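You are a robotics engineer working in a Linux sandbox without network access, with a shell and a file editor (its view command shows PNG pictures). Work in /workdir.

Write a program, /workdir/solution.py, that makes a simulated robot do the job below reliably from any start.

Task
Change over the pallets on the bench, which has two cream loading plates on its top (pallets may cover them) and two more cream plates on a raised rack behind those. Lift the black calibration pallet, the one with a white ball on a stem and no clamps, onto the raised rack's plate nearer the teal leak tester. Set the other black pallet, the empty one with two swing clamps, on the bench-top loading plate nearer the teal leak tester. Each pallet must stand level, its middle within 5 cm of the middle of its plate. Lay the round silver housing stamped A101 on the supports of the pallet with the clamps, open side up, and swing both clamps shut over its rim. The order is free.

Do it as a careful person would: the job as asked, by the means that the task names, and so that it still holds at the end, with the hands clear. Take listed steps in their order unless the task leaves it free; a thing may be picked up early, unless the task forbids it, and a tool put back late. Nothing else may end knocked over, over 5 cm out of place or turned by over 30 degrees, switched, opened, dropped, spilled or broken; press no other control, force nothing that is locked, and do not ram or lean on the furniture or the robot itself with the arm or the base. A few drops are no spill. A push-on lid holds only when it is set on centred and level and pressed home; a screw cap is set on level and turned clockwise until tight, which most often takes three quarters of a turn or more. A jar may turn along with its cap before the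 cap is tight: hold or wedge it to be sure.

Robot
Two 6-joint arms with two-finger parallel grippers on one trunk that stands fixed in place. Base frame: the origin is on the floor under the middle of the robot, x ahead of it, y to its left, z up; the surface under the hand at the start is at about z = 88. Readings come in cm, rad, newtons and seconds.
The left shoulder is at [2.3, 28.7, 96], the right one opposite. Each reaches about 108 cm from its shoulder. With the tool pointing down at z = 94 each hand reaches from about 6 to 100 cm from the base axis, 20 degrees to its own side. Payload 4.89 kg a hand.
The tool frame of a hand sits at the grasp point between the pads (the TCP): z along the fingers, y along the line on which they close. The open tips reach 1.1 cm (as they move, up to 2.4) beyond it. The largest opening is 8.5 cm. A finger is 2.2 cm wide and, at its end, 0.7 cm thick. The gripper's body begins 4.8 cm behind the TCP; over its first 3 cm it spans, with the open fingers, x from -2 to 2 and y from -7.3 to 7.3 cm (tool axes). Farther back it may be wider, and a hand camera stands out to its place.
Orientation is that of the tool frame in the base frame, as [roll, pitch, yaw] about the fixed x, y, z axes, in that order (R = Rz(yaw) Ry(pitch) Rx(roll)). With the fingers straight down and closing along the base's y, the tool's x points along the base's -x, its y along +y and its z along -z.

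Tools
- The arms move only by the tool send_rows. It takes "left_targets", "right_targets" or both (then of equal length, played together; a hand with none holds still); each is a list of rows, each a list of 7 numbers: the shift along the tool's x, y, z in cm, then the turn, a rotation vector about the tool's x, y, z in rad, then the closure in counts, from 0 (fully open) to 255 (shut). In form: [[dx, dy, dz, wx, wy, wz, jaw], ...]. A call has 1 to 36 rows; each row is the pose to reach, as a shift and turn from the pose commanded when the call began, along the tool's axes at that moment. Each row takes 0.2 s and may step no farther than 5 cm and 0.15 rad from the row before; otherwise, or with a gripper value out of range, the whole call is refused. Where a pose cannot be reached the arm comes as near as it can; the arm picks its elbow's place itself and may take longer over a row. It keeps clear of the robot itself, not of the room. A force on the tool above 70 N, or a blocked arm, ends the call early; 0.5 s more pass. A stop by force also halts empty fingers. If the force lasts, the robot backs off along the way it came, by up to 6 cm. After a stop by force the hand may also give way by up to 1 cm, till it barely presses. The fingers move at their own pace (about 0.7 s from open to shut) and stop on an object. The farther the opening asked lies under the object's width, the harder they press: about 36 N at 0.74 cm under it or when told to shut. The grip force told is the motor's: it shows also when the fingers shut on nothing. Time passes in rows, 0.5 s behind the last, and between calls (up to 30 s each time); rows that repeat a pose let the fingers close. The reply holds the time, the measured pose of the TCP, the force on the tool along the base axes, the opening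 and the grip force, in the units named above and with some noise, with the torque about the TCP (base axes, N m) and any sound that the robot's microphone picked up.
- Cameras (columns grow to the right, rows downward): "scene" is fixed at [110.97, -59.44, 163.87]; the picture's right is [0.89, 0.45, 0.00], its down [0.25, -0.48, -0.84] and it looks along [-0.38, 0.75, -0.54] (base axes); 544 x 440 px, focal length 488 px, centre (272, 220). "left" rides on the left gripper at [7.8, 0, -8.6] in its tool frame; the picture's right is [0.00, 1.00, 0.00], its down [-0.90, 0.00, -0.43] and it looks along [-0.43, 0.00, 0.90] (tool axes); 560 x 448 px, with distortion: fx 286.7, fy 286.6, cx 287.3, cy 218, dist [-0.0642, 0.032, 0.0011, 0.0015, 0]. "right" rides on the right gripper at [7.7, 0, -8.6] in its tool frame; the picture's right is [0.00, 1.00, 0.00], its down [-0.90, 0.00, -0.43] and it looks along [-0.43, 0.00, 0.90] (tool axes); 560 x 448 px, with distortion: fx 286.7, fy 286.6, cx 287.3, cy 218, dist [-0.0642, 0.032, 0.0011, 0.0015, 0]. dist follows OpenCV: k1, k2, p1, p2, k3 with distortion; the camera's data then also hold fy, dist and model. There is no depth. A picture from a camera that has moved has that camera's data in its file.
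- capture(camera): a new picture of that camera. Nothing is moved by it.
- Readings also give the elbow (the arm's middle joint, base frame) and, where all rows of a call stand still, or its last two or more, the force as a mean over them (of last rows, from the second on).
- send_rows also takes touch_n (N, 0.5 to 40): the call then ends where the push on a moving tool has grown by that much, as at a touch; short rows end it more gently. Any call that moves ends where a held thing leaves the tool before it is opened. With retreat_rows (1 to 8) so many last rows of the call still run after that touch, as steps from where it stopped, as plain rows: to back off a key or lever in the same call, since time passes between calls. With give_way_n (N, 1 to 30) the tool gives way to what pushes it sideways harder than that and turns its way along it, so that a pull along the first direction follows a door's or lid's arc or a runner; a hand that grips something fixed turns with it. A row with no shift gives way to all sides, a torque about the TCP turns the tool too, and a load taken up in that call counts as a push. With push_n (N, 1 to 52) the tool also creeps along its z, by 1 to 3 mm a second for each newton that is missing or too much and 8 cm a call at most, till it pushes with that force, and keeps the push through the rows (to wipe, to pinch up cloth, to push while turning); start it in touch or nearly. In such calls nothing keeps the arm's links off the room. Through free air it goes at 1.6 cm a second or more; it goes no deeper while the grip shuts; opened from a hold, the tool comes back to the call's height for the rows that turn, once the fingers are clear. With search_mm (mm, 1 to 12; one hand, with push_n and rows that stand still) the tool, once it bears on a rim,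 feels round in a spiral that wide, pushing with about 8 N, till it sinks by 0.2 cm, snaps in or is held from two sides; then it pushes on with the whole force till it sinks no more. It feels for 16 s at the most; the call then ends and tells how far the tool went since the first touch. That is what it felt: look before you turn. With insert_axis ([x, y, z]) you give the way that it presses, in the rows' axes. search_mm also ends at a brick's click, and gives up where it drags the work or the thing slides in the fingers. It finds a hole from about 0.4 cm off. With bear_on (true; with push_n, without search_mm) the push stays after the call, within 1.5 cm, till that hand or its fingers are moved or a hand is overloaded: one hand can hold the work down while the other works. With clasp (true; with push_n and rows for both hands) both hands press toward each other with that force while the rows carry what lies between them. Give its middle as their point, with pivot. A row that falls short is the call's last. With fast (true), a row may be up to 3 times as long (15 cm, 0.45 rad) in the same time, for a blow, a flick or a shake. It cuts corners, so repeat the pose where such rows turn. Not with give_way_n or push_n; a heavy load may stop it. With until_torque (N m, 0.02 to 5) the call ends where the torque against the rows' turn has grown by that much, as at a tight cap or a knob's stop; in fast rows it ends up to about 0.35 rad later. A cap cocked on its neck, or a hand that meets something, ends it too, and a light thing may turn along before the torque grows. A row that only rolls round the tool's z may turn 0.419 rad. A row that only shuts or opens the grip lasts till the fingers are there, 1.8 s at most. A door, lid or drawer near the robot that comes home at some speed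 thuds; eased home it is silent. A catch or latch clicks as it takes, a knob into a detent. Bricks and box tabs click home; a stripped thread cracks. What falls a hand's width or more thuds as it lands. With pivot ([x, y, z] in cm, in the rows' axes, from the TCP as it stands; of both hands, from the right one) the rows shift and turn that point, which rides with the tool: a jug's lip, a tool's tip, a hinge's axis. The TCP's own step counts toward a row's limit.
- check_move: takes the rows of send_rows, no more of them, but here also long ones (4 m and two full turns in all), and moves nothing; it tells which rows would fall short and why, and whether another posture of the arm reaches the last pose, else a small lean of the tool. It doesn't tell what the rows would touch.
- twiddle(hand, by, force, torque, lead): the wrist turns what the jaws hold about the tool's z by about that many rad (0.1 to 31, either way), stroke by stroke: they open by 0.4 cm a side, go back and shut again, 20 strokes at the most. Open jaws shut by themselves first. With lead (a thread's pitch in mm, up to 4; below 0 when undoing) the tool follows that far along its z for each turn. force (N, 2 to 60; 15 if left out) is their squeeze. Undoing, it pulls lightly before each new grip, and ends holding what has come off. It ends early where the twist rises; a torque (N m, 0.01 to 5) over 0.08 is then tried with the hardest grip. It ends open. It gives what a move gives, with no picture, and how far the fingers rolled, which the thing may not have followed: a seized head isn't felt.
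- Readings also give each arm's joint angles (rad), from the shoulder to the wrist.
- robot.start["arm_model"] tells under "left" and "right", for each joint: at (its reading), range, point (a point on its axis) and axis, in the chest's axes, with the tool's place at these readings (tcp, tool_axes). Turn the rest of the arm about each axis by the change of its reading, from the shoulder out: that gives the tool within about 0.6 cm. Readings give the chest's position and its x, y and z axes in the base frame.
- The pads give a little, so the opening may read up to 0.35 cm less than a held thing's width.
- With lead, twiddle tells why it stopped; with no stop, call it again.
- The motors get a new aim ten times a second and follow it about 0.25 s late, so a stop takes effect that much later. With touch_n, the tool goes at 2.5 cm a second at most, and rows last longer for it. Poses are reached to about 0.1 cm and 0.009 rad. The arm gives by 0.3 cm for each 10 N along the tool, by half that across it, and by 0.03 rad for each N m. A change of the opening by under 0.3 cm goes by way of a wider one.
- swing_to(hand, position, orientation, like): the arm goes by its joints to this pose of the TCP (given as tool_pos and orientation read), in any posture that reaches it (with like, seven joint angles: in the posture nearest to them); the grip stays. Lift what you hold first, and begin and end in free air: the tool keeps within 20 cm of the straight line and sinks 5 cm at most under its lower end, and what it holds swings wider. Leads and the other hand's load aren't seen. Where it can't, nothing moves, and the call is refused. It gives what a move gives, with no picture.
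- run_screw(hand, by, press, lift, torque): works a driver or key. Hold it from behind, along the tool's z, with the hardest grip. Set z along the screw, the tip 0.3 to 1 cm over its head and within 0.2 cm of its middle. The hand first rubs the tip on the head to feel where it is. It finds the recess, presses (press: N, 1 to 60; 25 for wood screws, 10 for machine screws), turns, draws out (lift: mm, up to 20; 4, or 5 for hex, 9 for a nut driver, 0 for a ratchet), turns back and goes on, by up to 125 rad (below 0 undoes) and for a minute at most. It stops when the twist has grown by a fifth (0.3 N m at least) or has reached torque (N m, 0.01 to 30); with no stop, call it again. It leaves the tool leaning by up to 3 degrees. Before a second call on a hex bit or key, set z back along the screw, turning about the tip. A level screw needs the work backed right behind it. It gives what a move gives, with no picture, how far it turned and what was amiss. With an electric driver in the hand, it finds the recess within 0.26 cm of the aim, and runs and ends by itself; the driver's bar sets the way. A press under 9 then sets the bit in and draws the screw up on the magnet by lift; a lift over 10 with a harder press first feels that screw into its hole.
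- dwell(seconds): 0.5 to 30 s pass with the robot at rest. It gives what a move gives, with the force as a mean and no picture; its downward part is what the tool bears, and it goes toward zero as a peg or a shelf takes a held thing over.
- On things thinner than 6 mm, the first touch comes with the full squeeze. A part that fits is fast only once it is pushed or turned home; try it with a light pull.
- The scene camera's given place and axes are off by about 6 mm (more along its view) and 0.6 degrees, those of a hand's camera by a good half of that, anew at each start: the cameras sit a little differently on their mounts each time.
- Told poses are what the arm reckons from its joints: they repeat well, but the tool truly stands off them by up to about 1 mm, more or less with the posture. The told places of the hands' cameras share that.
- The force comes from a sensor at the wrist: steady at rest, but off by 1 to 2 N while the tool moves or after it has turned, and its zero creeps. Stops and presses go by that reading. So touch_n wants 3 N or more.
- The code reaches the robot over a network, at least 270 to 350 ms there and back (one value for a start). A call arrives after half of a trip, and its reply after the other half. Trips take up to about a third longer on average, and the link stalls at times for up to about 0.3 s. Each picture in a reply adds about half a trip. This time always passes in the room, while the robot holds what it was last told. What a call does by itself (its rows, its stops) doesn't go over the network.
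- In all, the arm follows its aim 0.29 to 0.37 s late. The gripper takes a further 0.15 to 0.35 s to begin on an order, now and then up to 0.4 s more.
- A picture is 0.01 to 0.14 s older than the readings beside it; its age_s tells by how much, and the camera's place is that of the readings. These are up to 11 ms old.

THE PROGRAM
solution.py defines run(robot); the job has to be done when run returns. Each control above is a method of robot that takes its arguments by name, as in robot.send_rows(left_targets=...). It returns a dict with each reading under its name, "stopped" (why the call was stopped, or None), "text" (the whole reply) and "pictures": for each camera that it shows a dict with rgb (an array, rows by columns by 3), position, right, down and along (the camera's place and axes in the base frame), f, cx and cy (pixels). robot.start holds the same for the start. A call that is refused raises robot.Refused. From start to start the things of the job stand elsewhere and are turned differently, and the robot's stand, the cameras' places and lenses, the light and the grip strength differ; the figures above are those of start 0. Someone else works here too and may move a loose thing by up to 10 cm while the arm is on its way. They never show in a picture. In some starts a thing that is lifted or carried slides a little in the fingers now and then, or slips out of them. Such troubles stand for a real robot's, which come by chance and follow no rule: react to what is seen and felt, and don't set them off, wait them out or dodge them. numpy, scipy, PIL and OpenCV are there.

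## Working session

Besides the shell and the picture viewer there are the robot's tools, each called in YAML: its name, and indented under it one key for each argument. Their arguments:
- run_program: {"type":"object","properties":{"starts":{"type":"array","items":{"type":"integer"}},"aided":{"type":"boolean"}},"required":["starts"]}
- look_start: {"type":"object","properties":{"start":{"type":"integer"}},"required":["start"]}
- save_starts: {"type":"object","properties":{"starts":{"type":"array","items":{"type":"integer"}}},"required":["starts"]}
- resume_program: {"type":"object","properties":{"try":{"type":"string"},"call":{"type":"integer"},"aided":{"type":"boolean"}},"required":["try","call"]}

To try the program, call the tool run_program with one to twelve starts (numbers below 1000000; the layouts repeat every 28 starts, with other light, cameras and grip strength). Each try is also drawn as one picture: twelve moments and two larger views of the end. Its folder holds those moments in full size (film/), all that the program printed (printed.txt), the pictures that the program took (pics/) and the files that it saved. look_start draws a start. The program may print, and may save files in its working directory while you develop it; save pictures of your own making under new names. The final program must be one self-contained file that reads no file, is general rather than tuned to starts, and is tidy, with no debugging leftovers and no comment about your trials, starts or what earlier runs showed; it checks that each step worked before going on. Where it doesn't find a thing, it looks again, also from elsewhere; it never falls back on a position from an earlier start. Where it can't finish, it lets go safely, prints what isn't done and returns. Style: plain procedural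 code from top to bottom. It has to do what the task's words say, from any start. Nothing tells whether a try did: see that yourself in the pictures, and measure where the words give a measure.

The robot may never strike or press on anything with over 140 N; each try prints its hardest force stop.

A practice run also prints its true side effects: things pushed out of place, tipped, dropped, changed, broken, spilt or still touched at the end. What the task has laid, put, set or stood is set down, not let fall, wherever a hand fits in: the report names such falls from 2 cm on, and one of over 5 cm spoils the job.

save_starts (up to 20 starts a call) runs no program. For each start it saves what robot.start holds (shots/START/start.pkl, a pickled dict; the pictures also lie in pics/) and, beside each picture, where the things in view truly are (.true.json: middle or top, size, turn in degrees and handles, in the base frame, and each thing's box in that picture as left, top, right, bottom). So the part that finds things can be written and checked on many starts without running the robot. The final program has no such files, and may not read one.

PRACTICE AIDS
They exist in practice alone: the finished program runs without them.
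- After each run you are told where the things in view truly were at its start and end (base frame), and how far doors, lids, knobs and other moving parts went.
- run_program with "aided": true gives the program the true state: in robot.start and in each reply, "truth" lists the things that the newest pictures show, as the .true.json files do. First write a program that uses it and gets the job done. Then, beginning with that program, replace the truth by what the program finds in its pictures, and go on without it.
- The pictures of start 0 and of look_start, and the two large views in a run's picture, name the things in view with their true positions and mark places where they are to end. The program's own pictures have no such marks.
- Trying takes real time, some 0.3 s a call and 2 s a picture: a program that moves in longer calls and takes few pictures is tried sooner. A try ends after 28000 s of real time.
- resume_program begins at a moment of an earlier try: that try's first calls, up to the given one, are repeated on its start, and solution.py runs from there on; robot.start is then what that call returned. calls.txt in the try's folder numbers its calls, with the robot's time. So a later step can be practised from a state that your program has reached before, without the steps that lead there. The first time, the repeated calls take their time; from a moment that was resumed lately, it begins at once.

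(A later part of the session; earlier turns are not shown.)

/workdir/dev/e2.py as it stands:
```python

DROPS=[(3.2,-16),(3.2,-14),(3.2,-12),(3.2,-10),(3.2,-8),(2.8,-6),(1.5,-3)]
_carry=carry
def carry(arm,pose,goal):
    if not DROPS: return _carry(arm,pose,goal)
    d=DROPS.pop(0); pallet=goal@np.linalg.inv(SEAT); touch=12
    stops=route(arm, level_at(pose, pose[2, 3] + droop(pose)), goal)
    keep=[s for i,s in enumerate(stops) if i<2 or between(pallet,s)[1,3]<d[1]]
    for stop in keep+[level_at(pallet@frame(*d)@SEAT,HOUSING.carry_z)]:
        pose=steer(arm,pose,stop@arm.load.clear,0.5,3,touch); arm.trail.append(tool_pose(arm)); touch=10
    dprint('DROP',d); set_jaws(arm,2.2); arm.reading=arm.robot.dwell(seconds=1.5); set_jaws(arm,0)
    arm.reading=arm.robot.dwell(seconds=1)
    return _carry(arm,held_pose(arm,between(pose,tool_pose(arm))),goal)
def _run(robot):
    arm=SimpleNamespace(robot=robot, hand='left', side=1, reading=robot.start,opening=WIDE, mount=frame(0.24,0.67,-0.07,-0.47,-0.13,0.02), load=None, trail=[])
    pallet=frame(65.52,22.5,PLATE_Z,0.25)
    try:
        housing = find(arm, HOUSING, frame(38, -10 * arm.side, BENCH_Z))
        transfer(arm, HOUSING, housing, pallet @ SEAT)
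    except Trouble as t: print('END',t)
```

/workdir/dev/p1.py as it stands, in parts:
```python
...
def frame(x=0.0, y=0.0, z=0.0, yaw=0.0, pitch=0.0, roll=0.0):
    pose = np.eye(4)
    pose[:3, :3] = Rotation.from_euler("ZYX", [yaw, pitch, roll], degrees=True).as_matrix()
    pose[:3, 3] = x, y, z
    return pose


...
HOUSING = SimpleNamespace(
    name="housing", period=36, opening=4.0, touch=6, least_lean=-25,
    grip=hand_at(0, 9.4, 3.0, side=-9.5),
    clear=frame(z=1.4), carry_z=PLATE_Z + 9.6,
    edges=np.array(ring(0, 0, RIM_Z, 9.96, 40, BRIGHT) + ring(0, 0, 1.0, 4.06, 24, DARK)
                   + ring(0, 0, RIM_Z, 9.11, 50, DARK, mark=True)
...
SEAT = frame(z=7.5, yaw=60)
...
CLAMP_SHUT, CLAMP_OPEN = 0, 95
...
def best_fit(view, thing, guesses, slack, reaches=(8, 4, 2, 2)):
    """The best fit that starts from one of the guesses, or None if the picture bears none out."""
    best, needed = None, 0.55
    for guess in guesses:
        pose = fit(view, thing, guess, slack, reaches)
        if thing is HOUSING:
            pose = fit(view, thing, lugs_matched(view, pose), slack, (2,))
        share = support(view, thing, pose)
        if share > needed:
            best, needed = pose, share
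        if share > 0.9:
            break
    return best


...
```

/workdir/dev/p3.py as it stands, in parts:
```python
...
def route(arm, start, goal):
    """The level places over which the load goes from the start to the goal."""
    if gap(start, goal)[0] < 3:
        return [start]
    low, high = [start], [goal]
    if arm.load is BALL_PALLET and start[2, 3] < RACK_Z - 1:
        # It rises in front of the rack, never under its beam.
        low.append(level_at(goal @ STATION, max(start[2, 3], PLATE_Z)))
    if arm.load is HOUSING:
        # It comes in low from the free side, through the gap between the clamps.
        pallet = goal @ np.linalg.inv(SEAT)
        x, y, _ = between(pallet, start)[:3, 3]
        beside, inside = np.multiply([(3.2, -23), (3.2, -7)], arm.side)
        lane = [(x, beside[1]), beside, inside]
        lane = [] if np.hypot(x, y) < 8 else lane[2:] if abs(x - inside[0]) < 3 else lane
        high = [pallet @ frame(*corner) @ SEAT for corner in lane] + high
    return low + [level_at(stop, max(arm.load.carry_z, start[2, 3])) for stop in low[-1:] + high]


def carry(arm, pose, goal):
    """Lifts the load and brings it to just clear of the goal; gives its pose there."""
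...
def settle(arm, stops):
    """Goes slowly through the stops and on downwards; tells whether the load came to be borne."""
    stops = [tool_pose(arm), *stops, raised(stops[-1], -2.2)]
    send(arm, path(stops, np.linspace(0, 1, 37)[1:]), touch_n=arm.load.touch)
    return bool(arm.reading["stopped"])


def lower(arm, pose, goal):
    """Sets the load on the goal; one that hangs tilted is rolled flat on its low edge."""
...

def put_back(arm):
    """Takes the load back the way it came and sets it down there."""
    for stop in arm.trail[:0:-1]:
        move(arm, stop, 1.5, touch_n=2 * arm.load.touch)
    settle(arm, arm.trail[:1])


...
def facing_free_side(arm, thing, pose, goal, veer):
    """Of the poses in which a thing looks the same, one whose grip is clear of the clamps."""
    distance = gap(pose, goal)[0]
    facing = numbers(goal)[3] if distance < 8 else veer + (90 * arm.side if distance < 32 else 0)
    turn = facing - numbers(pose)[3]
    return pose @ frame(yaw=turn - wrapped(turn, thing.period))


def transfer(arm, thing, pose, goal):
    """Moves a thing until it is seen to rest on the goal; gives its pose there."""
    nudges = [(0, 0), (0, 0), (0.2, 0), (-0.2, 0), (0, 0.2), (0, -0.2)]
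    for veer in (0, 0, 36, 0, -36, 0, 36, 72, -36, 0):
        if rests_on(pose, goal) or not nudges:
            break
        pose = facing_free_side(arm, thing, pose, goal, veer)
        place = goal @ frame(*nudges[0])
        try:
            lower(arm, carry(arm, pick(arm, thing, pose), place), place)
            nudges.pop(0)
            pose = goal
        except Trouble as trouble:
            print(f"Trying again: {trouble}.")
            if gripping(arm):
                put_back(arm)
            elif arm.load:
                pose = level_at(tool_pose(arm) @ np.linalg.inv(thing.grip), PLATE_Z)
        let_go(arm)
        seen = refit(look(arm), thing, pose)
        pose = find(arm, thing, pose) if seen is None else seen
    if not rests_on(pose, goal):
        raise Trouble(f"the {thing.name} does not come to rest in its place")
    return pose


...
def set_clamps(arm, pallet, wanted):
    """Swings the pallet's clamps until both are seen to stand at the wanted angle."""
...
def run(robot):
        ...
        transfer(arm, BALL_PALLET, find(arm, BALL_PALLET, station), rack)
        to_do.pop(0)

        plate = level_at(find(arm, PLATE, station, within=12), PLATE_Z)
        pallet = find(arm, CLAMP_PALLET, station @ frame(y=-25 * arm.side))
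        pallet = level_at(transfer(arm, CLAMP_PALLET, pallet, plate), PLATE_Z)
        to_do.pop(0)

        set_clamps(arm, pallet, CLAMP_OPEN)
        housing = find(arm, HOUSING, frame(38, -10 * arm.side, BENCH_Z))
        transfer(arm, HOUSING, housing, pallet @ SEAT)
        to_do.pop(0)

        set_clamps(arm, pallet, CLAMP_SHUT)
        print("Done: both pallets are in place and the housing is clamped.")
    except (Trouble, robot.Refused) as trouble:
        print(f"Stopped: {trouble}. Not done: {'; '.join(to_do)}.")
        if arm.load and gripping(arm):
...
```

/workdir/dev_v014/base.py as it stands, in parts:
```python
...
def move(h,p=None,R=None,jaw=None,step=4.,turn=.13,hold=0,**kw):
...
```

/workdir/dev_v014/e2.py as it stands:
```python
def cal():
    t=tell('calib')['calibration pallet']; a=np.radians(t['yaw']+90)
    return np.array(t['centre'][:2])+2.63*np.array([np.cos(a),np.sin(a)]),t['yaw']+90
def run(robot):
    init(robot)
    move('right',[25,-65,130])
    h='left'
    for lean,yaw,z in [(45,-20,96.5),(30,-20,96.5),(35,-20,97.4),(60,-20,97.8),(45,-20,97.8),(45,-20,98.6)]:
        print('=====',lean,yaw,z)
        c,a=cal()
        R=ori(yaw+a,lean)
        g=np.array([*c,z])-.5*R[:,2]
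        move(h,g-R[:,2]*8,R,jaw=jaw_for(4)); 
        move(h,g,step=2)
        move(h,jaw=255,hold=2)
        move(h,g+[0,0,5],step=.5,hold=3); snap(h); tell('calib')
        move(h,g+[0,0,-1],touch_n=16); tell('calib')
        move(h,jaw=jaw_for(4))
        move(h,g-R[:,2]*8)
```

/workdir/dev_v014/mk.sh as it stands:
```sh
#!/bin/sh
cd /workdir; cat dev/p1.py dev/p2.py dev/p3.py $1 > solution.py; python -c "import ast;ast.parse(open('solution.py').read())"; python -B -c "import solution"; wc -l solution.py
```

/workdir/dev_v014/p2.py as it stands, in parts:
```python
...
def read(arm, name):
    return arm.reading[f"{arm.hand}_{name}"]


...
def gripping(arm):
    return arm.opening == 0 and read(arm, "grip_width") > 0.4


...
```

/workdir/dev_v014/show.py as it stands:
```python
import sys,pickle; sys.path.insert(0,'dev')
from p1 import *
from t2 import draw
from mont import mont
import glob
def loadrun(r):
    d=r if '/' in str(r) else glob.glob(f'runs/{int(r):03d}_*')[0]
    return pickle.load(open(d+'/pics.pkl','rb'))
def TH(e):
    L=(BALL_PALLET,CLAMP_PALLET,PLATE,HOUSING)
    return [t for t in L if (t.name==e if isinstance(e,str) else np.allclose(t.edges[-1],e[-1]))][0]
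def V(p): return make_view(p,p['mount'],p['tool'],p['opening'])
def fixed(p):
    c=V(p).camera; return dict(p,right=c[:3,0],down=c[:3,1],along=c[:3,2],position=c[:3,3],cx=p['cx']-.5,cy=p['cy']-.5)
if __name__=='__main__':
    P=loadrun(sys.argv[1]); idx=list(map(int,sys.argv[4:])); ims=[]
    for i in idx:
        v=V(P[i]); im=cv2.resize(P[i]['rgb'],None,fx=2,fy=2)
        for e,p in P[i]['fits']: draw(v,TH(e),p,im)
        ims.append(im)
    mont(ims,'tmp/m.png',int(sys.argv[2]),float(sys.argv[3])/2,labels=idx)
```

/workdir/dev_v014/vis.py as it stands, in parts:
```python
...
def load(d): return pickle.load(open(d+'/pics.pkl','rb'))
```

```bash
cd /workdir && dev/lg < runs/016_start8/log.txt | grep -v "w4.0 g0.[0-9] $" | sed -n '10,110p' | sed 's/ fit housi//; s/Trying again: the //' | awk 'NR<12 || NR>22'
```

```text
 t230.2 [33.0 1.5 92.5 -3.5 -0.1 -9.4] F[0.1, 1.1, -5.8] w0.9 g23.5 
 pic6 [32.5 -7.9 89.4 -3.2 -0.0 0.9] s0.8 true [32.5, -8.0, 91.1] 177.0 1
 t237.5 [ 32.9 1.5 103.0 -3.5 0.1 -10.5] F[-0.4, -0.5, -5.8] w0.9 g23.8 
 pic7 [ 32.5 -7.9 100.2 -3.2 0.0 -0.1] s0.8 true [32.4, -8.0, 101.9] 177.0 1
 t250.1 [ 24.2 3.9 103.1 60.4 0.2 -10.4] F[-0.2, 0.5, -5.3] w1.2 g23.9 
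 pic8 [32.4 -0.5 98.4 60.7 0.2 6.1 ] s0.8 true [32.6, -0.7, 100.1] -120.0 6
 t254.4 [ 23.9 4.2 103.8 59.9 -0.2 -16.4] F[-0.1, -0.3, -5.5] w1.4 g24.3 
 pic9ng NONE
housing is not seen in the hand as it was gripped.
 t257.4 [ 23.9 4.2 103.8 59.9 -0.1 -16.4] F[0.0, 0.0, -0.3] w0.0 g17.7 STOP1 held thing left the tool; the commanded p
 t269.3 [33.0 1.5 92.4 -3.4 -0.0 -9.4] F[0.1, -0.6, -0.7] w0.0 g17.3 
 pic16 [ 31.5 0.3 87.9 -10.6 0.4 0.4] s0.7 true [31.5, 0.3, 89.7] -119.0 0
 t319.3 [ 33.3 9.7 92.5 -10.9 -0.1 -9.7] F[0.2, 0.3, -5.0] w1.0 g23.7 
 pic17 [31.7 0.5 89.3 -9.4 -0.7 2.1] s0.6 true [31.6, 0.3, 91.1] -118.0 0
 t326.9 [ 33.2 9.5 103. -11.8 0.5 -12.1] F[-0.1, -0.3, -5.8] w1.0 g24.2 
 pic18 [ 31.3 0.2 100.2 -11.2 0.6 -1.3] s0.6 true [31.3, 0.2, 102.0] -119.0 2
 t340.9 [ 23.2 4.0 103.1 59.3 -0.1 -11.2] F[0.1, -0.1, -5.6] w1.0 g23.7 
 pic19 [ 31.5 -0.6 100.2 60.1 -0.1 -0.7 ] s0.9 true [31.5, -0.8, 102.0] -48.0 1
 t360.8 [ 60.5 4.2 103.1 59.2 0.1 -10.2] F[0.0, -0.1, -5.6] w1.0 g24.0 
 pic20 [ 68.7 -0.4 100.1 60.1 0.4 0.2] s0.9 true [68.8, -0.6, 101.8] -48.0 0
 t366.4 [ 60.4 13.2 103.2 59.7 -0.1 -10.4 ] F[0.3, -0.5, -5.1] w1.0 g24.2 
 pic21 [ 68.7 8.5 100.1 60.3 -0.0 0.0] s0.9 true [68.8, 8.4, 101.9] -48.0 1
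DROP (3.2, -14)
 t369.0 [ 60.5 13.1 103.3 59.7 -0.2 -11.0] F[2.3, -2.1, -0.3] w2.1 g0.1 
 t373.4 [ 60.4 13.1 103.2 59.7 -0.2 -10.6] F[-0.3, 0.2, 0.7] w0.0 g19.5 
housing is not between the fingers.
 t377.6 [ 60.7 12.9 103.3 60.0 -0.2 -11.0] F[10.2, -6.9, 0.5] w3.9 g0.1 
 pic22 [68.6 7.9 90.4 59.0 -5.7 3.4] s0.9 true [68.6, 7.7, 92.0] -49.0 7
 pic23 [ 68.6 7.9 90.4 131.4 -4.8 -4.6] s0.9 true [68.6, 7.7, 92.0] -49.0 7
 pic24 [ 68.5 7.9 90.3 131.3 -4.8 -4.6] s0.8 true [68.6, 7.7, 92.0] -49.0 7
 pic25 [ 68.5 7.8 90.3 131.3 -4.6 -4.0] s0.8 true [68.6, 7.7, 92.0] -49.0 7
 t404.1 [ 61.4 1.3 92.5 131.1 -4.9 -14.1] F[0.3, -1.1, -0.5] w0.9 g23.8 
 pic26 [ 68.6 7.9 90.3 131.4 -4.5 -4.3] s0.9 true [68.7, 7.7, 92.0] -49.0 7
 t407.6 [ 61.4 1.6 96.1 130.9 -0.5 -9.8] F[-0.1, -0.1, -5.8] w0.9 g23.8 
 pic27 [ 68.6 7.9 93.0 131.1 -0.2 0.1] s0.8 true [68.7, 7.9, 94.8] -49.0 1
 t413.7 [ 61.4 1.6 103.1 131.4 -0.1 -10.1] F[-0.5, 0.5, -5.3] w0.9 g24.2 
 pic28 [ 68.6 8.0 100.1 131.6 0.1 -0.0] s0.8 true [68.7, 8.0, 101.9] -49.0 1
 t427.3 [ 60.4 15.2 103.2 60.0 -0.6 -10.1] F[0.0, -0.2, -5.9] w1.0 g23.7 
 pic29 [68.7 10.6 99.3 60.4 -0.4 2.5] s0.8 true [68.8, 10.5, 101.0] -120.0 2
DROP (3.2, -12)
 t430.9 [ 60.4 15.2 103.2 60.0 -0.6 -10.1] F[-0.1, 0.0, -0.2] w2.1 g0.1 
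 t435.3 [ 60.4 15.2 103.2 60.0 -0.6 -10.1] F[-0.6, 0.0, -0.8] w0.0 g19.1 
housing is not between the fingers.
 pic30 [68.9 8.5 90.4 55.5 -5.7 3.9] s0.9 true [68.9, 8.2, 92.0] -125.0 7
 pic31 [68.9 8.4 90.4 91.8 -6.8 -0.3] s0.9 true [68.9, 8.2, 92.0] -125.0 7
 pic32 [68.9 8.4 90.4 91.7 -6.8 -0.2] s0.9 true [68.9, 8.2, 92.0] -125.0 7
 pic33 [68.8 8.5 90.3 91.8 -6.5 0.2] s0.8 true [68.9, 8.2, 92.0] -125.0 7
 t463.2 [59.4 7.8 93.4 91.4 -6.8 -9.4] F[-0.9, 0.6, 0.2] w1.0 g24.0 
 pic34 [68.9 8.5 90.3 91.7 -6.7 0.1] s0.8 true [69.0, 8.2, 92.0] -125.0 7
 t467.6 [ 59.3 8.2 96.3 91.9 -0.2 -10. ] F[-0.6, 0.8, -1.1] w0.0 g17.7 
housing is not between the fingers.
 pic35 [69.3 8.2 90.4 88.0 -6.7 0.0] s0.9 true [69.4, 8.0, 92.0] -128.0 7
 pic36 [69.4 8.2 90.4 51.8 -5.3 4.2] s0.9 true [69.4, 8.0, 92.0] -128.0 7
 t486.3 [ 61.0 13.5 101.2 51.8 -5.2 -5.1] F[1.1, 0.2, 0.7] w4.0 g0.1 STOP4 force on the tool changed by as much as w
fingers did not get round the housing.
 pic37 [69.4 8.2 90.4 51.8 -5.3 4.1] s0.9 true [69.4, 8.0, 92.0] -128.0 7
 pic38 [69.3 8.2 90.4 88.0 -6.6 0.1] s0.9 true [69.4, 8.0, 92.0] -128.0 7
 pic39 [69.3 8.2 90.4 87.9 -6.7 0.1] s0.9 true [69.4, 8.0, 92.0] -128.0 7
 pic40 [69.3 8.2 90.3 88.0 -6.6 0.7] s0.9 true [69.4, 8.0, 92.0] -128.0 7
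 t511.8 [59.9 8.2 93.4 87.9 -6.5 -9.0] F[1.2, -0.3, 0.0] w0.9 g23.0 
 pic41 [69.4 8.2 90.3 88.3 -6.4 0.6] s0.9 true [69.5, 8.0, 92.0] -128.0 7
 t516.2 [59.8 8.4 95.9 87.5 -0.1 -8.6] F[-4.1, -5.4, -7.6] w1.0 g23.8 
 pic42 [69.2 8.0 92.4 87.9 0.0 2.8] s0.9 true [69.3, 8.0, 94.1] -128.0 2
 t522.1 [ 59.8 8.7 103.4 88.3 -0.4 -12.8] F[0.3, 0.5, -5.5] w1.5 g24.0 
 pic43ng NONE
housing is not seen in the hand as it was gripped.
 t528.8 [59.8 8.4 95.9 87.7 -0.1 -8.9] F[-0.9, -1.5, -4.0] w1.2 g23.9 
 t532.7 [59.9 8.3 94.4 87.5 -4.5 -8.4 ] F[0.4, -0.6, -3.4] w1.0 g24.0 STOP15 force on the tool changed by as much as 
 pic44 [69.4 8.2 90.4 87.4 -6.7 0.2 ] s0.9 true [69.5, 8.0, 92.0] -129.0 7
 pic45 [ 69.4 8.2 90.4 123.6 -5.6 -3.9] s0.9 true [69.5, 8.0, 92.0] -129.0 7
 pic46 [ 69.4 8.2 90.4 123.6 -5.5 -3.8] s0.8 true [69.5, 8.0, 92.0] -129.0 7
 pic47 [ 69.3 8.1 90.3 123.8 -5.4 -3.2] s0.9 true [69.5, 8.0, 92.0] -129.0 7
 t560.4 [ 61.5 2.7 92.7 123.2 -5.6 -12.9] F[0.6, -0.2, 0.1] w0.9 g23.9 
 pic48 [ 69.4 8.3 90.3 123.7 -5.5 -3.4] s0.9 true [69.5, 8.1, 92.0] -129.0 7
 t563.9 [ 61.3 2.7 96.1 122.9 0.1 -8.5] F[-3.1, -7.0, -6.3] w1.0 g23.9 
 pic49 [ 69.2 7.9 92.4 123.2 0.3 3.5] s0.8 true [69.4, 7.9, 94.2] -129.0 3
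 t570.1 [ 61.5 3.0 103.3 123.6 -0.5 -13.2] F[0.0, 0.3, -5.9] w1.7 g23.7 
 pic50ng NONE
housing is not seen in the hand as it was gripped.
 t576.4 [ 61.3 2.6 96.1 123.3 0.4 -9.0] F[-2.3, -3.5, -3.6] w1.1 g24.0 
 t581.8 [ 61.5 2.7 93.2 123.1 -5.3 -12.9] F[-1.0, -1.6, -4.0] w0.9 g24.2 STOP23 force on the tool changed by as much as 
 pic51 [ 69.6 8.3 90.4 123.5 -5.6 -3.9] s0.9 true [69.6, 8.1, 92.0] -129.0 7
 pic52 [ 69.6 8.3 90.4 159.5 -2.3 -6.6] s0.9 true [69.6, 8.1, 92.0] -129.0 7
fingers did not get round the housing.
 pic53 [ 69.6 8.3 90.4 159.5 -2.2 -6.5] s0.9 true [69.6, 8.1, 92.0] -129.0 7
 pic54 [69.6 8.4 90.4 51.2 -5.2 4.3] s0.9 true [69.6, 8.1, 92.0] -129.0 7
 pic55 [69.6 8.3 90.4 51.2 -5.4 4.5] s0.8 true [69.6, 8.1, 92.0] -129.0 7
 t622.1 [62.2 13.7 94.5 51.3 -5.2 -4.6] F[0.3, -0.1, -0.2] w4.0 g0.0 STOP4 force on the tool changed by as much as w
fingers did not get round the housing.
 pic56 [69.6 8.3 90.4 51.2 -5.2 4.2] s0.9 true [69.6, 8.1, 92.0] -129.0 7
```

```bash
cd /workdir && python - <<'E'
s=open('dev/p3.py').read()
s=s.replace("for veer in (0, 0, 36, 0, -36, 0, 36, 72, -36, 0):","for veer in (0, 0, 25, 0, -25, 25, 0, -50, 50, 0, 25, 0):")
s=s.replace("(90 * arm.side if distance < 32 else 0)","(100 * arm.side if distance < 30 else 0)")
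old=s[s.index("        lane = [(x, beside[1]), beside, inside]"):s.index("    return low + [level_at")]
new='''        lane = [(x, beside[1]), beside, inside]
        if np.hypot(x, y) < 8:
            lane = []
        elif abs(x - inside[0]) < 3:
            low, lane = [frame(y=-2 * arm.side) @ start], [inside]
        high = [pallet @ frame(*corner) @ SEAT for corner in lane] + high
'''
s=s.replace(old,new)
s=s.replace('''        move(arm, stop, 1.5, touch_n=2 * arm.load.touch)
    settle(arm, arm.trail[:1])''','''        if gripping(arm):
            move(arm, stop, 1.5, touch_n=2 * arm.load.touch)
    if gripping(arm):
        settle(arm, arm.trail[:1])''').replace('"""Takes the load back the way it came and sets it down there."""','"""Takes the load, as long as it is held, back the way it came and sets it down there."""')
s=s.replace('''            if gripping(arm):
                put_back(arm)
            elif arm.load:
''','''            put_back(arm)
            if arm.load and not gripping(arm):
''')
open('dev/p3.py','w').write(s)
E
grep " 25[0-9]\.[0-9] s" runs/016_start8/calls.txt; sed -i 's/^DROPS=.*/DROPS=[]/' dev/e2.py; cat dev/harness.py dev/e2.py > tmp/x.py; dev/mk.sh tmp/x.py; python dev/show.py runs/016_start8 3 0.8 8 9 17 22 42 43
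```

```text
94 250.1 s send_rows
95 250.4 s capture
96 254.4 s send_rows
97 254.7 s capture
98 257.4 s send_rows
867 solution.py
```

View /workdir/tmp/m.png

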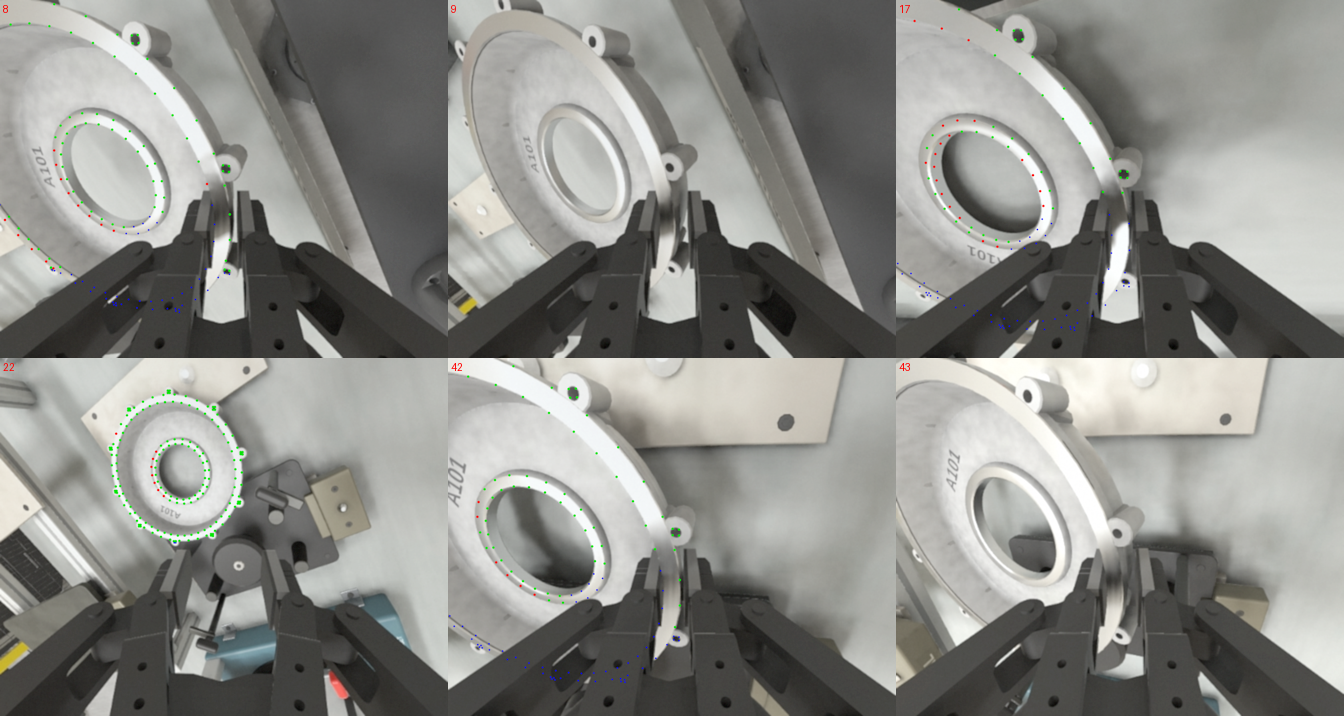

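resume_program:
  try: "016_start8"
  call: 98
  aided: true

```text
start 8: the program ran to its end; ended at 369 s after 34 calls; force stops 0; side effects: none; picture: runs/017_start8/film.png
truly, at the start (base frame, cm): calibration pallet middle [62.9, 22.5, 95.3], turned -90.0 degrees; left buffer slot top [97.8, 22.5, 101.0], turned -90.0 degrees; fixture pallet middle [62.8, -2.5, 94.7], turned -90.0 degrees; left loading station top [65.5, 22.5, 89.2], turned -90.0 degrees; cast housing middle [32.4, -8.0, 89.7], turned 176.0 degrees; seat of pallet twenty-two top [65.5, -2.5, 96.7], turned -90.0 degrees; left swing clamp of pallet twenty-two middle [74.7, 5.2, 101.6], turned to 95.0 degrees (shut 0.0, open 95.0); right swing clamp of pallet twenty-two middle [56.3, -10.2, 101.6], turned to 95.0 degrees (shut 0.0, open 95.0); lid latch middle [60.0, 43.8, 101.2], turned to 0.0 degrees (shut 0.0, open 95.0); tester reset button middle [52.2, 48.0, 94.4], slid to -0.0 (shut 0.0, open 0.3)
truly, at the end (base frame, cm): calibration pallet middle [95.2, 22.5, 107.1], turned -90.0 degrees; left buffer slot top [97.8, 22.5, 101.0], turned -90.0 degrees; fixture pallet middle [62.8, 22.5, 94.7], turned -90.0 degrees; cast housing middle [65.5, 22.4, 98.4], turned -120.0 degrees; seat of pallet twenty-two top [65.5, 22.5, 96.7], turned -90.0 degrees; left swing clamp of pallet twenty-two middle [74.7, 30.2, 101.6], turned to 95.0 degrees (shut 0.0, open 95.0); right swing clamp of pallet twenty-two middle [56.3, 14.8, 101.6], turned to 95.0 degrees (shut 0.0, open 95.0); lid latch middle [60.0, 43.8, 101.2], turned to 0.0 degrees (shut 0.0, open 95.0); tester reset button middle [52.2, 48.0, 94.4], slid to -0.0 (shut 0.0, open 0.3); leak tester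 lid middle [70.9, 57.0, 98.9], turned to -0.0 degrees (shut 0.0, open 100.0)
truly, parts that move: left swing clamp of pallet twenty-two turns from 0 (shut) to 95 (open) degrees: 95 at the start, 95 to 95 on the way, 95 at the end; right swing clamp of pallet twenty-two turns from 0 (shut) to 95 (open) degrees: 95 at the start, 95 to 95 on the way, 95 at the end; lid latch turns from 0 (shut) to 95 (open) degrees: 0 at the start, 0 to 0 on the way, 0 at the end; tester reset button slides from 0 (shut) to 3 (open) mm: -0 at the start, -0 to -0 on the way, -0 at the end; leak tester lid turns from 0 (shut) to 100 (open) degrees: -0 at the start, -0 to -0 on the way, -0 at the end; probe plunger slides from 0 (shut) to 60 (open) mm: -0 at the start, -0 to -0 on the way, -0 at the end; probe carriage slides from 0 (shut) to 90 (open) mm: 0 at the start, 0 to 0 on the way, 0 at the end
```

```bash
cd /workdir && python - <<'E'
s=open('dev/p3.py').read()
s=s.replace('''        try:
            lower(arm, carry(''','''        if thing is HOUSING:
            set_clamps(arm, goal @ np.linalg.inv(SEAT), CLAMP_OPEN)
        try:
            lower(arm, carry(''')
s=s.replace('''        set_clamps(arm, pallet, CLAMP_OPEN)
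        housing = find''','''        housing = find''')
open('dev/p3.py','w').write(s)
E
sed -i 's/^DROPS=.*/DROPS=[(3.2,-13),(3.2,-10),(3.2,-8),(2.8,-6),(2,-4.3),(1,-2.2)]/' dev/e2.py; cat dev/harness.py dev/e2.py > tmp/x.py; dev/mk.sh tmp/x.py; sed -n '/scan housi/,$p' runs/014_start15/log.txt | dev/lg | grep -A1 "g[12][0-9]" | head -12
```

```text
868 solution.py
 t239.3 [ 40.8 -23.6 91.0 4.2 -0.2 -9.0] F[-0.1, 0.2, 0.1] w1.0 g20.4 
 pic41 fit housi [ 41.4 -33.1 87.9 4.4 0.5 0.3] s0.9 true [41.4, -33.2, 89.7] 40.0 0
 t241.8 [ 40.7 -23.6 92.5 4.2 -0.5 -9.3] F[0.3, -0.2, -6.7] w1.1 g20.0 
 pic42 fit housi [ 41.4 -32.9 88.7 4.7 0.8 4.9] s0.8 true [41.4, -33.1, 90.4] 40.0 4
 t245.9 [ 40.7 -23.6 92.5 4.3 -1.6 -14.4] F[0.5, -0.3, -5.6] w1.2 g19.7 
 pic43 fit housi [ 41.4 -33.1 89.2 4.8 -0.7 1.8] s0.8 true [41.4, -33.2, 90.9] 40.0 2
 t255.7 [ 40.7 -23.5 108.0 3.8 -0.9 -16.3] F[0.1, 0.2, -5.5] w1.2 g19.6 
 pic44 fit housi [ 41.4 -33.1 105.0 4.1 -0.0 0.5] s0.8 true [41.4, -33.2, 106.7] 40.0 0
 t283.1 [ 62.1 27.3 108.1 59.9 -0.9 -16.9] F[0.5, 0.8, -5.2] w1.2 g19.7 
 pic45 fit housi [ 70.5 22.5 105.1 60.2 0.0 0.1] s0.8 true [70.5, 22.4, 106.8] 96.0 0
 t289.3 [ 62.2 27.4 101.0 59.9 -0.8 -17.2] F[0.1, -0.1, -5.3] w1.2 g19.7 
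 pic46 fit housi [70.5 22.5 98.0 60.2 0.4 0.2] s0.8 true [70.6, 22.5, 99.7] 96.0 0
```

resume_program:
  try: "014_start8"
  call: 75
  aided: true

```text
start 8: the program ran to its end; ended at 985 s after 243 calls; force stops 0; side effects: none; picture: runs/018_start8/film.png
truly, at the start (base frame, cm): calibration pallet middle [62.9, 22.5, 95.3], turned -90.0 degrees; left buffer slot top [97.8, 22.5, 101.0], turned -90.0 degrees; fixture pallet middle [62.8, -2.5, 94.7], turned -90.0 degrees; left loading station top [65.5, 22.5, 89.2], turned -90.0 degrees; cast housing middle [32.4, -8.0, 89.7], turned 176.0 degrees; seat of pallet twenty-two top [65.5, -2.5, 96.7], turned -90.0 degrees; left swing clamp of pallet twenty-two middle [74.7, 5.2, 101.6], turned to 95.0 degrees (shut 0.0, open 95.0); right swing clamp of pallet twenty-two middle [56.3, -10.2, 101.6], turned to 95.0 degrees (shut 0.0, open 95.0); lid latch middle [60.0, 43.8, 101.2], turned to 0.0 degrees (shut 0.0, open 95.0); tester reset button middle [52.2, 48.0, 94.4], slid to -0.0 (shut 0.0, open 0.3)
truly, at the end (base frame, cm): calibration pallet middle [95.2, 22.5, 107.1], turned -90.0 degrees; left buffer slot top [97.8, 22.5, 101.0], turned -90.0 degrees; fixture pallet middle [62.8, 22.5, 94.7], turned -90.0 degrees; cast housing middle [65.5, 22.5, 98.4], turned 168.0 degrees; seat of pallet twenty-two top [65.5, 22.5, 96.7], turned -90.0 degrees; left swing clamp of pallet twenty-two middle [74.7, 30.2, 101.6], turned to 95.0 degrees (shut 0.0, open 95.0); right swing clamp of pallet twenty-two middle [56.3, 14.8, 101.6], turned to 95.0 degrees (shut 0.0, open 95.0); lid latch middle [60.0, 43.8, 101.2], turned to 0.0 degrees (shut 0.0, open 95.0); tester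 reset button middle [52.2, 48.0, 94.4], slid to -0.0 (shut 0.0, open 0.3); leak tester lid middle [70.9, 57.0, 98.9], turned to -0.0 degrees (shut 0.0, open 100.0)
truly, parts that move: left swing clamp of pallet twenty-two turns from 0 (shut) to 95 (open) degrees: 95 at the start, 95 to 95 on the way, 95 at the end; right swing clamp of pallet twenty-two turns from 0 (shut) to 95 (open) degrees: 95 at the start, 82.4 to 95 on the way, 95 at the end; lid latch turns from 0 (shut) to 95 (open) degrees: 0 at the start, 0 to 0 on the way, 0 at the end; tester reset button slides from 0 (shut) to 3 (open) mm: -0 at the start, -0 to -0 on the way, -0 at the end; leak tester lid turns from 0 (shut) to 100 (open) degrees: -0 at the start, -0 to -0 on the way, -0 at the end; probe plunger slides from 0 (shut) to 60 (open) mm: -0 at the start, -0 to -0 on the way, -0 at the end; probe carriage slides from 0 (shut) to 90 (open) mm: 0 at the start, 0 to 0 on the way, 0 at the end; leak test button slides from 0 (shut) to 3 (open) mm: -0 at the start, -0 to -0 on the way, -0 at the end
Trying again: the housing is not between the fingers.
Trying again: the housing is not between the fingers.
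Trying again: the housing is not seen in the hand as it was gripped.
Trying again: the housing is not seen in the hand as it was gripped.
Trying again: the housing is not seen in the hand as it was gripped.
Trying again: the fingers did not get round the housing.
Trying again: the housing is not seen in the hand as it was gripped.
Trying again: the housing is no longer where it was.
```

```bash
cd /workdir && dev/lg < runs/018_start8/log.txt | grep -v "w[48].[05] g0.[0-9] $" | sed -n '/DROP/,$p' | sed 's/ fit housi//; s/Trying again: the //' | awk '/^ pic[0-9]* \[/{ if(prevpic) {last=$0; next} prevpic=1; print; next} {if(last!="")print last; last=""; prevpic=0; print}' | grep -v "clamp 9" | head -100
```

```text
DROP (3.2, -13)
 t285.0 [ 60.6 14.2 103.2 59.3 -0.5 -10.8] F[0.2, 0.2, -0.7] w2.2 g0.0 
 t289.4 [ 60.6 14.2 103.2 59.3 -0.5 -10.8] F[0.1, -0.2, -0.7] w0.0 g18.3 
housing is not between the fingers.
 pic12 [68.0 7.9 90.4 56.0 -5.5 3.7 ] s0.9 true [68.0, 7.8, 92.0] -124.0 7
 t307.1 [ 65.5 22.4 116.6 -39.9 -0.1 -0.0] F[-1.3, -1.2, -0.6] w8.4 g0.0 
 pic14 [67.9 8.0 90.4 92.2 -6.6 -0.3] s0.9 true [68.0, 7.8, 92.0] -124.0 7
 pic16 [67.9 8.0 90.3 92.4 -6.4 0.2] s0.9 true [68.0, 7.8, 92.0] -124.0 7
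 t331.4 [58.5 7.3 93.3 91.9 -6.4 -9.6 ] F[-0.9, -0.5, -0.3] w1.0 g23.8 
 pic17 [68.0 8.0 90.3 92.2 -6.4 0.1] s0.9 true [68.1, 7.8, 92.0] -124.0 7
 t334.8 [58.5 5.6 96.0 91.9 -0. -9.8] F[-0.2, 0.4, -5.8] w1.0 g23.7 
 pic18 [68.0 6.1 92.9 93.0 -0.3 0.4] s0.9 true [68.1, 6.1, 94.7] -123.0 1
 t340.9 [ 58.3 5.7 103.2 91.5 0.4 -10.4 ] F[0.5, -0.4, -6.1] w1.0 g23.5 
 pic19 [ 67.8 6.1 100.2 92.7 0.1 0.1] s0.9 true [68.0, 6.1, 101.9] -124.0 0
 t346.8 [ 60.1 13.8 103.3 68.5 0.1 -10.5] F[-0.5, -0.1, -5.4] w1.0 g23.6 STOP17 force on the tool changed by as much as 
 pic20 [ 68.9 10.4 100.3 69.4 0.2 0.0] s0.9 true [69.0, 10.4, 102.0] -147.0 1
 t354.3 [ 60.5 17.2 103.0 59.1 0.2 -10.6] F[-0.1, -0.6, -5.0] w1.0 g24.1 
 pic21 [ 68.7 12.4 100.1 60.2 -0.5 0.0] s0.9 true [68.8, 12.4, 101.8] -156.0 1
DROP (3.2, -10)
 t356.9 [ 60.5 17.2 103.1 58.9 0.1 -10.8] F[-0.2, -0.1, -0.2] w2.2 g0.0 
 t361.3 [ 60.5 17.2 103.1 58.9 0.1 -10.8] F[0.3, -0.1, -0.5] w0.0 g19.1 
housing is not between the fingers.
 pic22 [ 67.5 12.2 93.2 42.3 -24.2 23.0] s0.6 true [67.5, 11.2, 94.5] -171.0 33
 pic24 [ 67.5 12.1 93.2 123.9 -27.4 -18.9 ] s0.9 true [67.5, 11.2, 94.5] -171.0 33
 pic26 [ 67.4 12.1 93.1 124.0 -27.5 -18.4] s0.9 true [67.5, 11.2, 94.5] -171.0 33
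 t407.2 [ 59.2 6.6 92.9 123.6 -27.6 -27.9] F[-0.2, -1.2, -0.3] w0.9 g24.0 
 pic27 [ 67.5 12.1 93.1 123.8 -27.4 -18.6] s0.8 true [67.6, 11.2, 94.5] -171.0 33
 t416.9 [ 59.5 4.8 104.4 123.3 -0.4 -10.1] F[-0.9, 0.7, -6.5] w1.3 g24.2 
 pic28ng NONE
housing is not seen in the hand as it was gripped.
 t422.1 [ 59.4 5.2 101.0 123.2 -8.5 -15.2] F[0.6, -1.4, -3.8] w1.1 g23.7 STOP11 force on the tool changed by as much as 
 pic29ng NONE
 pic30 scan housing NONE
 pic30 scan housi [68.6 7.8 90.3 1.4 0.0 6.7] s0.9 true [68.6, 7.6, 92.0] -179.0 7
 pic31 [68.5 7.8 90.4 1.4 0.0 6.7] s0.9 true [68.6, 7.6, 92.0] -179.0 7
 pic33 [ 68.5 7.7 90.4 109.5 -6.2 -2.3] s0.9 true [68.6, 7.6, 92.0] -179.0 7
 pic35 [ 68.5 7.7 90.3 109.6 -5.9 -1.6] s0.9 true [68.6, 7.6, 92.0] -179.0 7
 t498.9 [ 59.6 4.4 92.9 109.1 -5.7 -11.4] F[-0.6, -0.8, -0.7] w1.0 g23.9 
 pic36 [ 68.6 7.8 90.3 109.6 -5.8 -1.7] s0.9 true [68.7, 7.6, 92.0] -179.0 7
 t503.7 [ 59.6 2.6 95.9 109.5 -0. -10.2] F[0.0, 1.0, -6.1] w1.0 g23.4 
 pic37 [ 68.6 5.9 92.9 110.5 -0.0 0.1] s0.9 true [68.7, 5.9, 94.7] -178.0 1
 t510.2 [ 59.6 2.7 103.1 108.6 0.2 -10.5] F[-0.5, -0.2, -5.5] w1.0 g23.9 
 pic38 [ 68.6 5.8 100.2 109.5 0.3 0.0] s0.9 true [68.7, 5.8, 101.9] -179.0 0
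 t521.9 [ 60.5 20.2 103.2 59.5 -0.2 -10.2] F[-0.1, 0.1, -5.3] w1.0 g23.8 
 pic39 [ 68.7 15.5 100.2 60.5 -0.3 0.4] s0.9 true [68.8, 15.5, 101.9] 132.0 1
 t524.3 [ 60.0 21.3 103.1 59.1 0.1 -10.5] F[-0.9, 0.2, -5.5] w1.0 g24.1 
 pic40 [ 68.3 16.5 100.1 60.1 0.0 0.1 ] s0.9 true [68.3, 16.4, 101.9] 132.0 1
DROP (2.8, -6)
 t527.0 [ 60.1 21.2 103.2 58.9 0.1 -10.8] F[1.0, -2.0, 1.3] w2.2 g1.5 
 t532.4 [ 60.1 21.3 103.0 58.8 0.2 -10.2] F[0.4, -1.0, -1.4] w1.3 g24.2 
 pic41ng NONE
housing is not seen in the hand as it was gripped.
 t538.0 [ 60.0 21.2 103.1 59.2 0.1 -10.5] F[-0.3, -0.3, -1.2] w1.3 g23.5 
 t539.9 [ 60.5 20.3 103.2 59.3 0. -10.2] F[0.3, 0.3, -1.0] w1.3 g24.4 
 t549.6 [ 59.6 2.6 103.1 108.6 0.6 -10.8] F[0.0, -0.6, 1.0] w1.4 g23.6 
 t554.9 [ 59.6 2.7 95.9 109.8 0.1 -10.4 ] F[-1.7, 0.2, 0.3] w1.0 g24.0 
 t557.5 [ 59.6 3.0 95.4 109.4 -1.3 -10.8] F[1.0, 1.3, 0.5] w1.0 g23.6 STOP8 force on the tool changed by as much as w
 pic42 [ 69.0 6.7 90.6 110.2 -3.3 -1.4] s0.9 true [69.1, 6.6, 92.2] -178.0 4
 t568.7 [ 57.6 1.8 108.9 109.5 -2.0 -10.9] F[0.0, -0.1, -0.6] w8.4 g0.1 
 t579.2 [ 65.5 22.4 116.7 -39.6 0. -0.0] F[-0.7, -0.6, -1.8] w8.4 g0.0 
 pic43 clamp 88 [95.0, 91.7]
 pic44 [69.0 6.7 90.6 74.2 -3.3 0.9 ] s0.9 true [69.1, 6.6, 92.2] -178.0 4
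 pic46 [69.0 6.7 90.5 74.2 -3.1 1.5] s0.9 true [69.1, 6.6, 92.2] -178.0 4
 t601.3 [59.9 9.1 93.7 74.1 -3.3 -8.1] F[-1.8, 0.5, -0.2] w0.9 g23.8 
 pic47 [69.1 6.7 90.5 74.3 -3.1 1.4] s0.9 true [69.2, 6.6, 92.2] -178.0 4
 t604.8 [59.9 7.3 95.6 74.1 -0.2 -9.7] F[0.7, 0.3, -6.2] w0.9 g23.8 
 pic48 [69.1 4.8 92.6 74.5 0.2 0.3 ] s0.9 true [69.2, 4.8, 94.3] -178.0 0
 t610.8 [ 59.9 7.2 103.2 74.1 -0.2 -10.3] F[-0.1, 0.6, -6.0] w0.9 g23.9 
 pic49 [ 69.1 4.7 100.2 74.5 0.1 -0.1] s0.8 true [69.1, 4.7, 101.9] -178.0 1
 t619.4 [ 60.5 20.1 103.2 59.7 -0.6 -10. ] F[-0.3, 0.0, -5.3] w0.9 g23.9 
 pic50 [ 68.8 15.4 100.2 60.0 -0.2 0.2] s0.9 true [68.8, 15.4, 102.0] 168.0 1
 t622.5 [ 59.3 22.9 103.2 60.3 -0.0 -10.4 ] F[3.7, 0.8, -3.4] w1.0 g24.0 
 pic51 [ 67.7 18.3 100.2 61.1 0.1 -0.0] s0.9 true [67.7, 18.3, 101.9] 169.0 1
DROP (2, -4.3)
 t626.7 [ 59.3 22.9 103.2 60.3 -0.2 -10.5] F[1.0, -1.1, 0.8] w2.2 g0.8 
 t632.1 [ 59.3 22.9 103.1 59.6 -0.4 -10. ] F[0.1, 0.2, 0.3] w1.4 g23.6 
 pic52ng NONE
housing is not seen in the hand as it was gripped.
 t637.9 [ 59.3 22.8 103.1 60.4 0.2 -10.1] F[-0.7, 0.0, 0.3] w1.4 g23.7 
 t640.5 [ 60.5 20.2 103.3 59.9 -0.5 -10. ] F[-0.3, 0.4, -0.2] w1.4 g23.6 
 t647.3 [ 59.8 7.2 103.4 74.1 -0.5 -10.8] F[-1.0, 2.9, 0.8] w1.3 g23.9 
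 t651.9 [ 60.0 7.4 95.9 74.5 -0.4 -10.6] F[-2.6, 5.3, 7.8] w1.1 g23.7 
 t655.3 [60.0 8.1 94.6 74.4 -1.7 -9.0] F[0.4, 1.8, 2.9] w1.0 g24.0 STOP13 force on the tool changed by as much as 
 pic53ng NONE
 t667.9 [ 58.2 8.1 109. 73.8 -2.1 -8.4 ] F[-0.1, -0.1, -0.7] w8.4 g0.1 
 t675.4 [ 63.4 9.8 119.9 -29.4 -12.7 -0.3] F[-0.2, 0.7, -1.7] w8.4 g0.1 
 pic54 scan housing NONE
 pic54 scan housi [ 70.4 12.1 93.1 -110.1 32.5 -9.2] s0.5 true [70.5, 11.0, 94.5] -149.0 33
 t702.2 [ 66.6 13.9 119.7 -24.6 -10.7 0.0] F[-1.2, -0.2, -1.3] w8.4 g0.1 
 pic55 [ 70.4 12.0 93.1 -110.2 32.2 -9.7] s0.5 true [70.5, 11.0, 94.5] -149.0 33
 t706.9 [ 65.5 22.5 116.6 -39.9 -0.1 -0.0] F[-1.1, -0.8, -1.4] w8.4 g0.1 
 pic56 clamp 83 [95.0, 82.4]
 t710.1 [ 56.6 14.4 109.3 -54.6 0.4 0.2] F[-1.0, 0.8, -0.8] w3.9 g0.0 
 t713.7 [ 56.6 14.4 103.3 -54.6 -0. 0.0] F[-0.4, -0.8, 0.0] w3.9 g0.0 
 t716.1 [ 56.6 14.4 103.3 -54.6 -0. 0.0] F[-2.3, -1.7, 0.2] w1.2 g24.0 
 t722.3 [ 56.6 14.4 103.3 -39.2 -0.1 -0.0] F[-2.9, -1.8, -0.4] w1.3 g23.5 
 t742.9 [ 63.8 -2.2 109.4 137.7 -16.7 -35.7] F[2.6, 1.1, 1.6] w3.9 g0.1 
 t744.4 [ 63.9 -2.2 108.4 137.7 -16.7 -35.7] F[1.7, 0.4, 1.8] w3.9 g0.1 
 pic58 [ 70.5 11.7 93.1 148.4 -15.9 -28.5] s0.9 true [70.5, 11.0, 94.5] -149.0 32
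 t746.6 [ 63.9 -2.2 107.7 138.1 -16.6 -35.3] F[-0.2, -0.3, -0.4] w3.9 g0.0 
```

```bash
cd /workdir && dev/lg < runs/018_start8/log.txt | sed -n '/t746.6/,$p' | grep -v "w[48].[045] g0.[0-9] $" | grep -v "w3.9 g0.[0-9] $"| sed 's/ fit housi//; s/Trying again: the //' | awk '/^ pic[0-9]* \[/{ if(prevpic) {last=$0; next} prevpic=1; print; next} {if(last!="")print last; last=""; prevpic=0; print}' | grep -v "clamp 9" | awk 'NR<8||NR>15'; grep -A3 "pic58" runs/018_start8/log.txt | cut -c1-200
```

```text
fingers did not get round the housing.
 pic59 [ 70.5 11.8 93.1 148.4 -15.9 -28.5 ] s0.9 true [70.5, 11.0, 94.5] -149.0 32
 pic61 [ 70.5 11.8 93.1 112.0 -29.4 -13.8 ] s0.9 true [70.5, 11.0, 94.5] -149.0 32
 pic63 [ 70.4 11.8 93.1 112.7 -29.9 -12.9] s0.9 true [70.5, 11.0, 94.5] -149.0 32
 t791.7 [ 61.5 7.8 93.6 111.8 -29.7 -22.8] F[0.7, 0.1, 0.3] w0.9 g24.0 
 pic64 [ 70.5 11.8 93.0 112.3 -29.6 -13.3] s0.8 true [70.6, 10.9, 94.5] -149.0 32
 t801.0 [ 61.8 6.3 104.0 112.1 -0.1 -10. ] F[0.2, 0.4, -5.9] w0.9 g24.0 
 pic68 [66.7 20.4 97.3 58.3 -2.8 5.3] s0.8 true [66.8, 20.2, 99.0] 166.0 6
 t831.1 [ 57.9 25.6 105.0 59.2 2.4 -15.7] F[2.1, -0.6, -3.9] w1.0 g23.8 
 pic69ng NONE
housing is not seen in the hand as it was gripped.
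 t835.3 [ 58.1 25.2 104. 59.3 0.5 -12.0] F[-0.8, 0.7, 0.3] w0.0 g19.5 STOP6 held thing left the tool; the commanded p
 pic70ng NONE
 pic71 scan housing NONE
 pic71 scan housi [ 67.8 20.4 97.4 154.3 42.3 -3.9] s0.5 true [67.6, 20.4, 99.0] 170.0 5
 pic72 [ 67.9 20.3 97.3 160.9 32.3 2.7] s0.5 true [67.6, 20.4, 99.0] 170.0 5
 pic74ng NONE
housing is no longer where it was.
 pic75ng NONE
 pic76 scan housing NONE
 pic76 scan housi [67.4 20.5 97.3 26.4 1.7 5.0] s0.9 true [67.6, 20.4, 99.0] 170.0 5
 pic77 [67.4 20.5 97.3 26.4 1.7 5.1] s0.9 true [67.6, 20.4, 99.0] 170.0 5
 pic79 [67.4 20.6 97.3 62.3 -1.4 4.8] s0.9 true [67.6, 20.4, 99.0] 170.0 5
 pic81 [67.4 20.6 97.2 62.3 -1.1 5.3] s0.9 true [67.6, 20.4, 99.0] 170.0 5
 t960.7 [ 59.3 24.8 101.2 62.0 -1.3 -3.9] F[-0.7, -0.3, -0.1] w1.0 g24.1 
 pic82 [67.4 20.5 97.2 62.4 -0.9 5.4] s0.9 true [67.6, 20.4, 99.0] 170.0 5
 t965.0 [ 59.1 25.0 102.8 62.4 -0.6 -9.3] F[0.3, 0.0, -6.6] w1.0 g23.7 
 pic83 [67.5 20.7 99.5 63.2 0.0 1.0] s0.9 true [67.6, 20.7, 101.3] 171.0 1
 t968.7 [ 57.2 27.2 103.2 59.5 -0.6 -10.6] F[-0.2, -0.3, -5.3] w1.0 g24.2 
 pic84 [ 65.5 22.4 100.3 60.2 -0.1 -0.3] s0.9 true [65.5, 22.4, 102.0] 168.0 1
 t971.6 [ 57.2 27.3 101.1 59.5 -0.6 -10.6] F[-0.3, 0.5, -5.1] w1.0 g23.8 
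 pic85 [65.5 22.5 98.1 60.2 0.0 -0.2] s0.9 true [65.5, 22.5, 99.8] 168.0 1
 t976.6 [ 57.2 27.2 99.8 59.6 -0.5 -10.1] F[0.8, -0.1, -4.9] w1.0 g23.5 STOP17 force on the tool changed by as much as 
 pic86 [65.5 22.5 96.7 60.3 0.1 -0.1] s0.9 true [65.5, 22.5, 98.4] 168.0 0
   pic58 fit housi [ 70.56  11.79  93.1  148.49 -15.99 -28.53] s0.98 err [-0.01 -0.12  0.04] true [70.5, 11.0, 94.5] -149.0 32
   t746.6 [ 63.93  -2.24 107.76 138.12 -16.62 -35.33] F[-0.2, -0.3, -0.4] T[0.06, -0.05, -0.02] w3.96 g0.0 
Trying again: the fingers did not get round the housing.
   t748.2 [ 63.93  -2.24 107.77 138.12 -16.5  -35.33] F[0.0, -0.2, -0.6] T[0.07, -0.03, 0.0] w3.96 g0.0 
```

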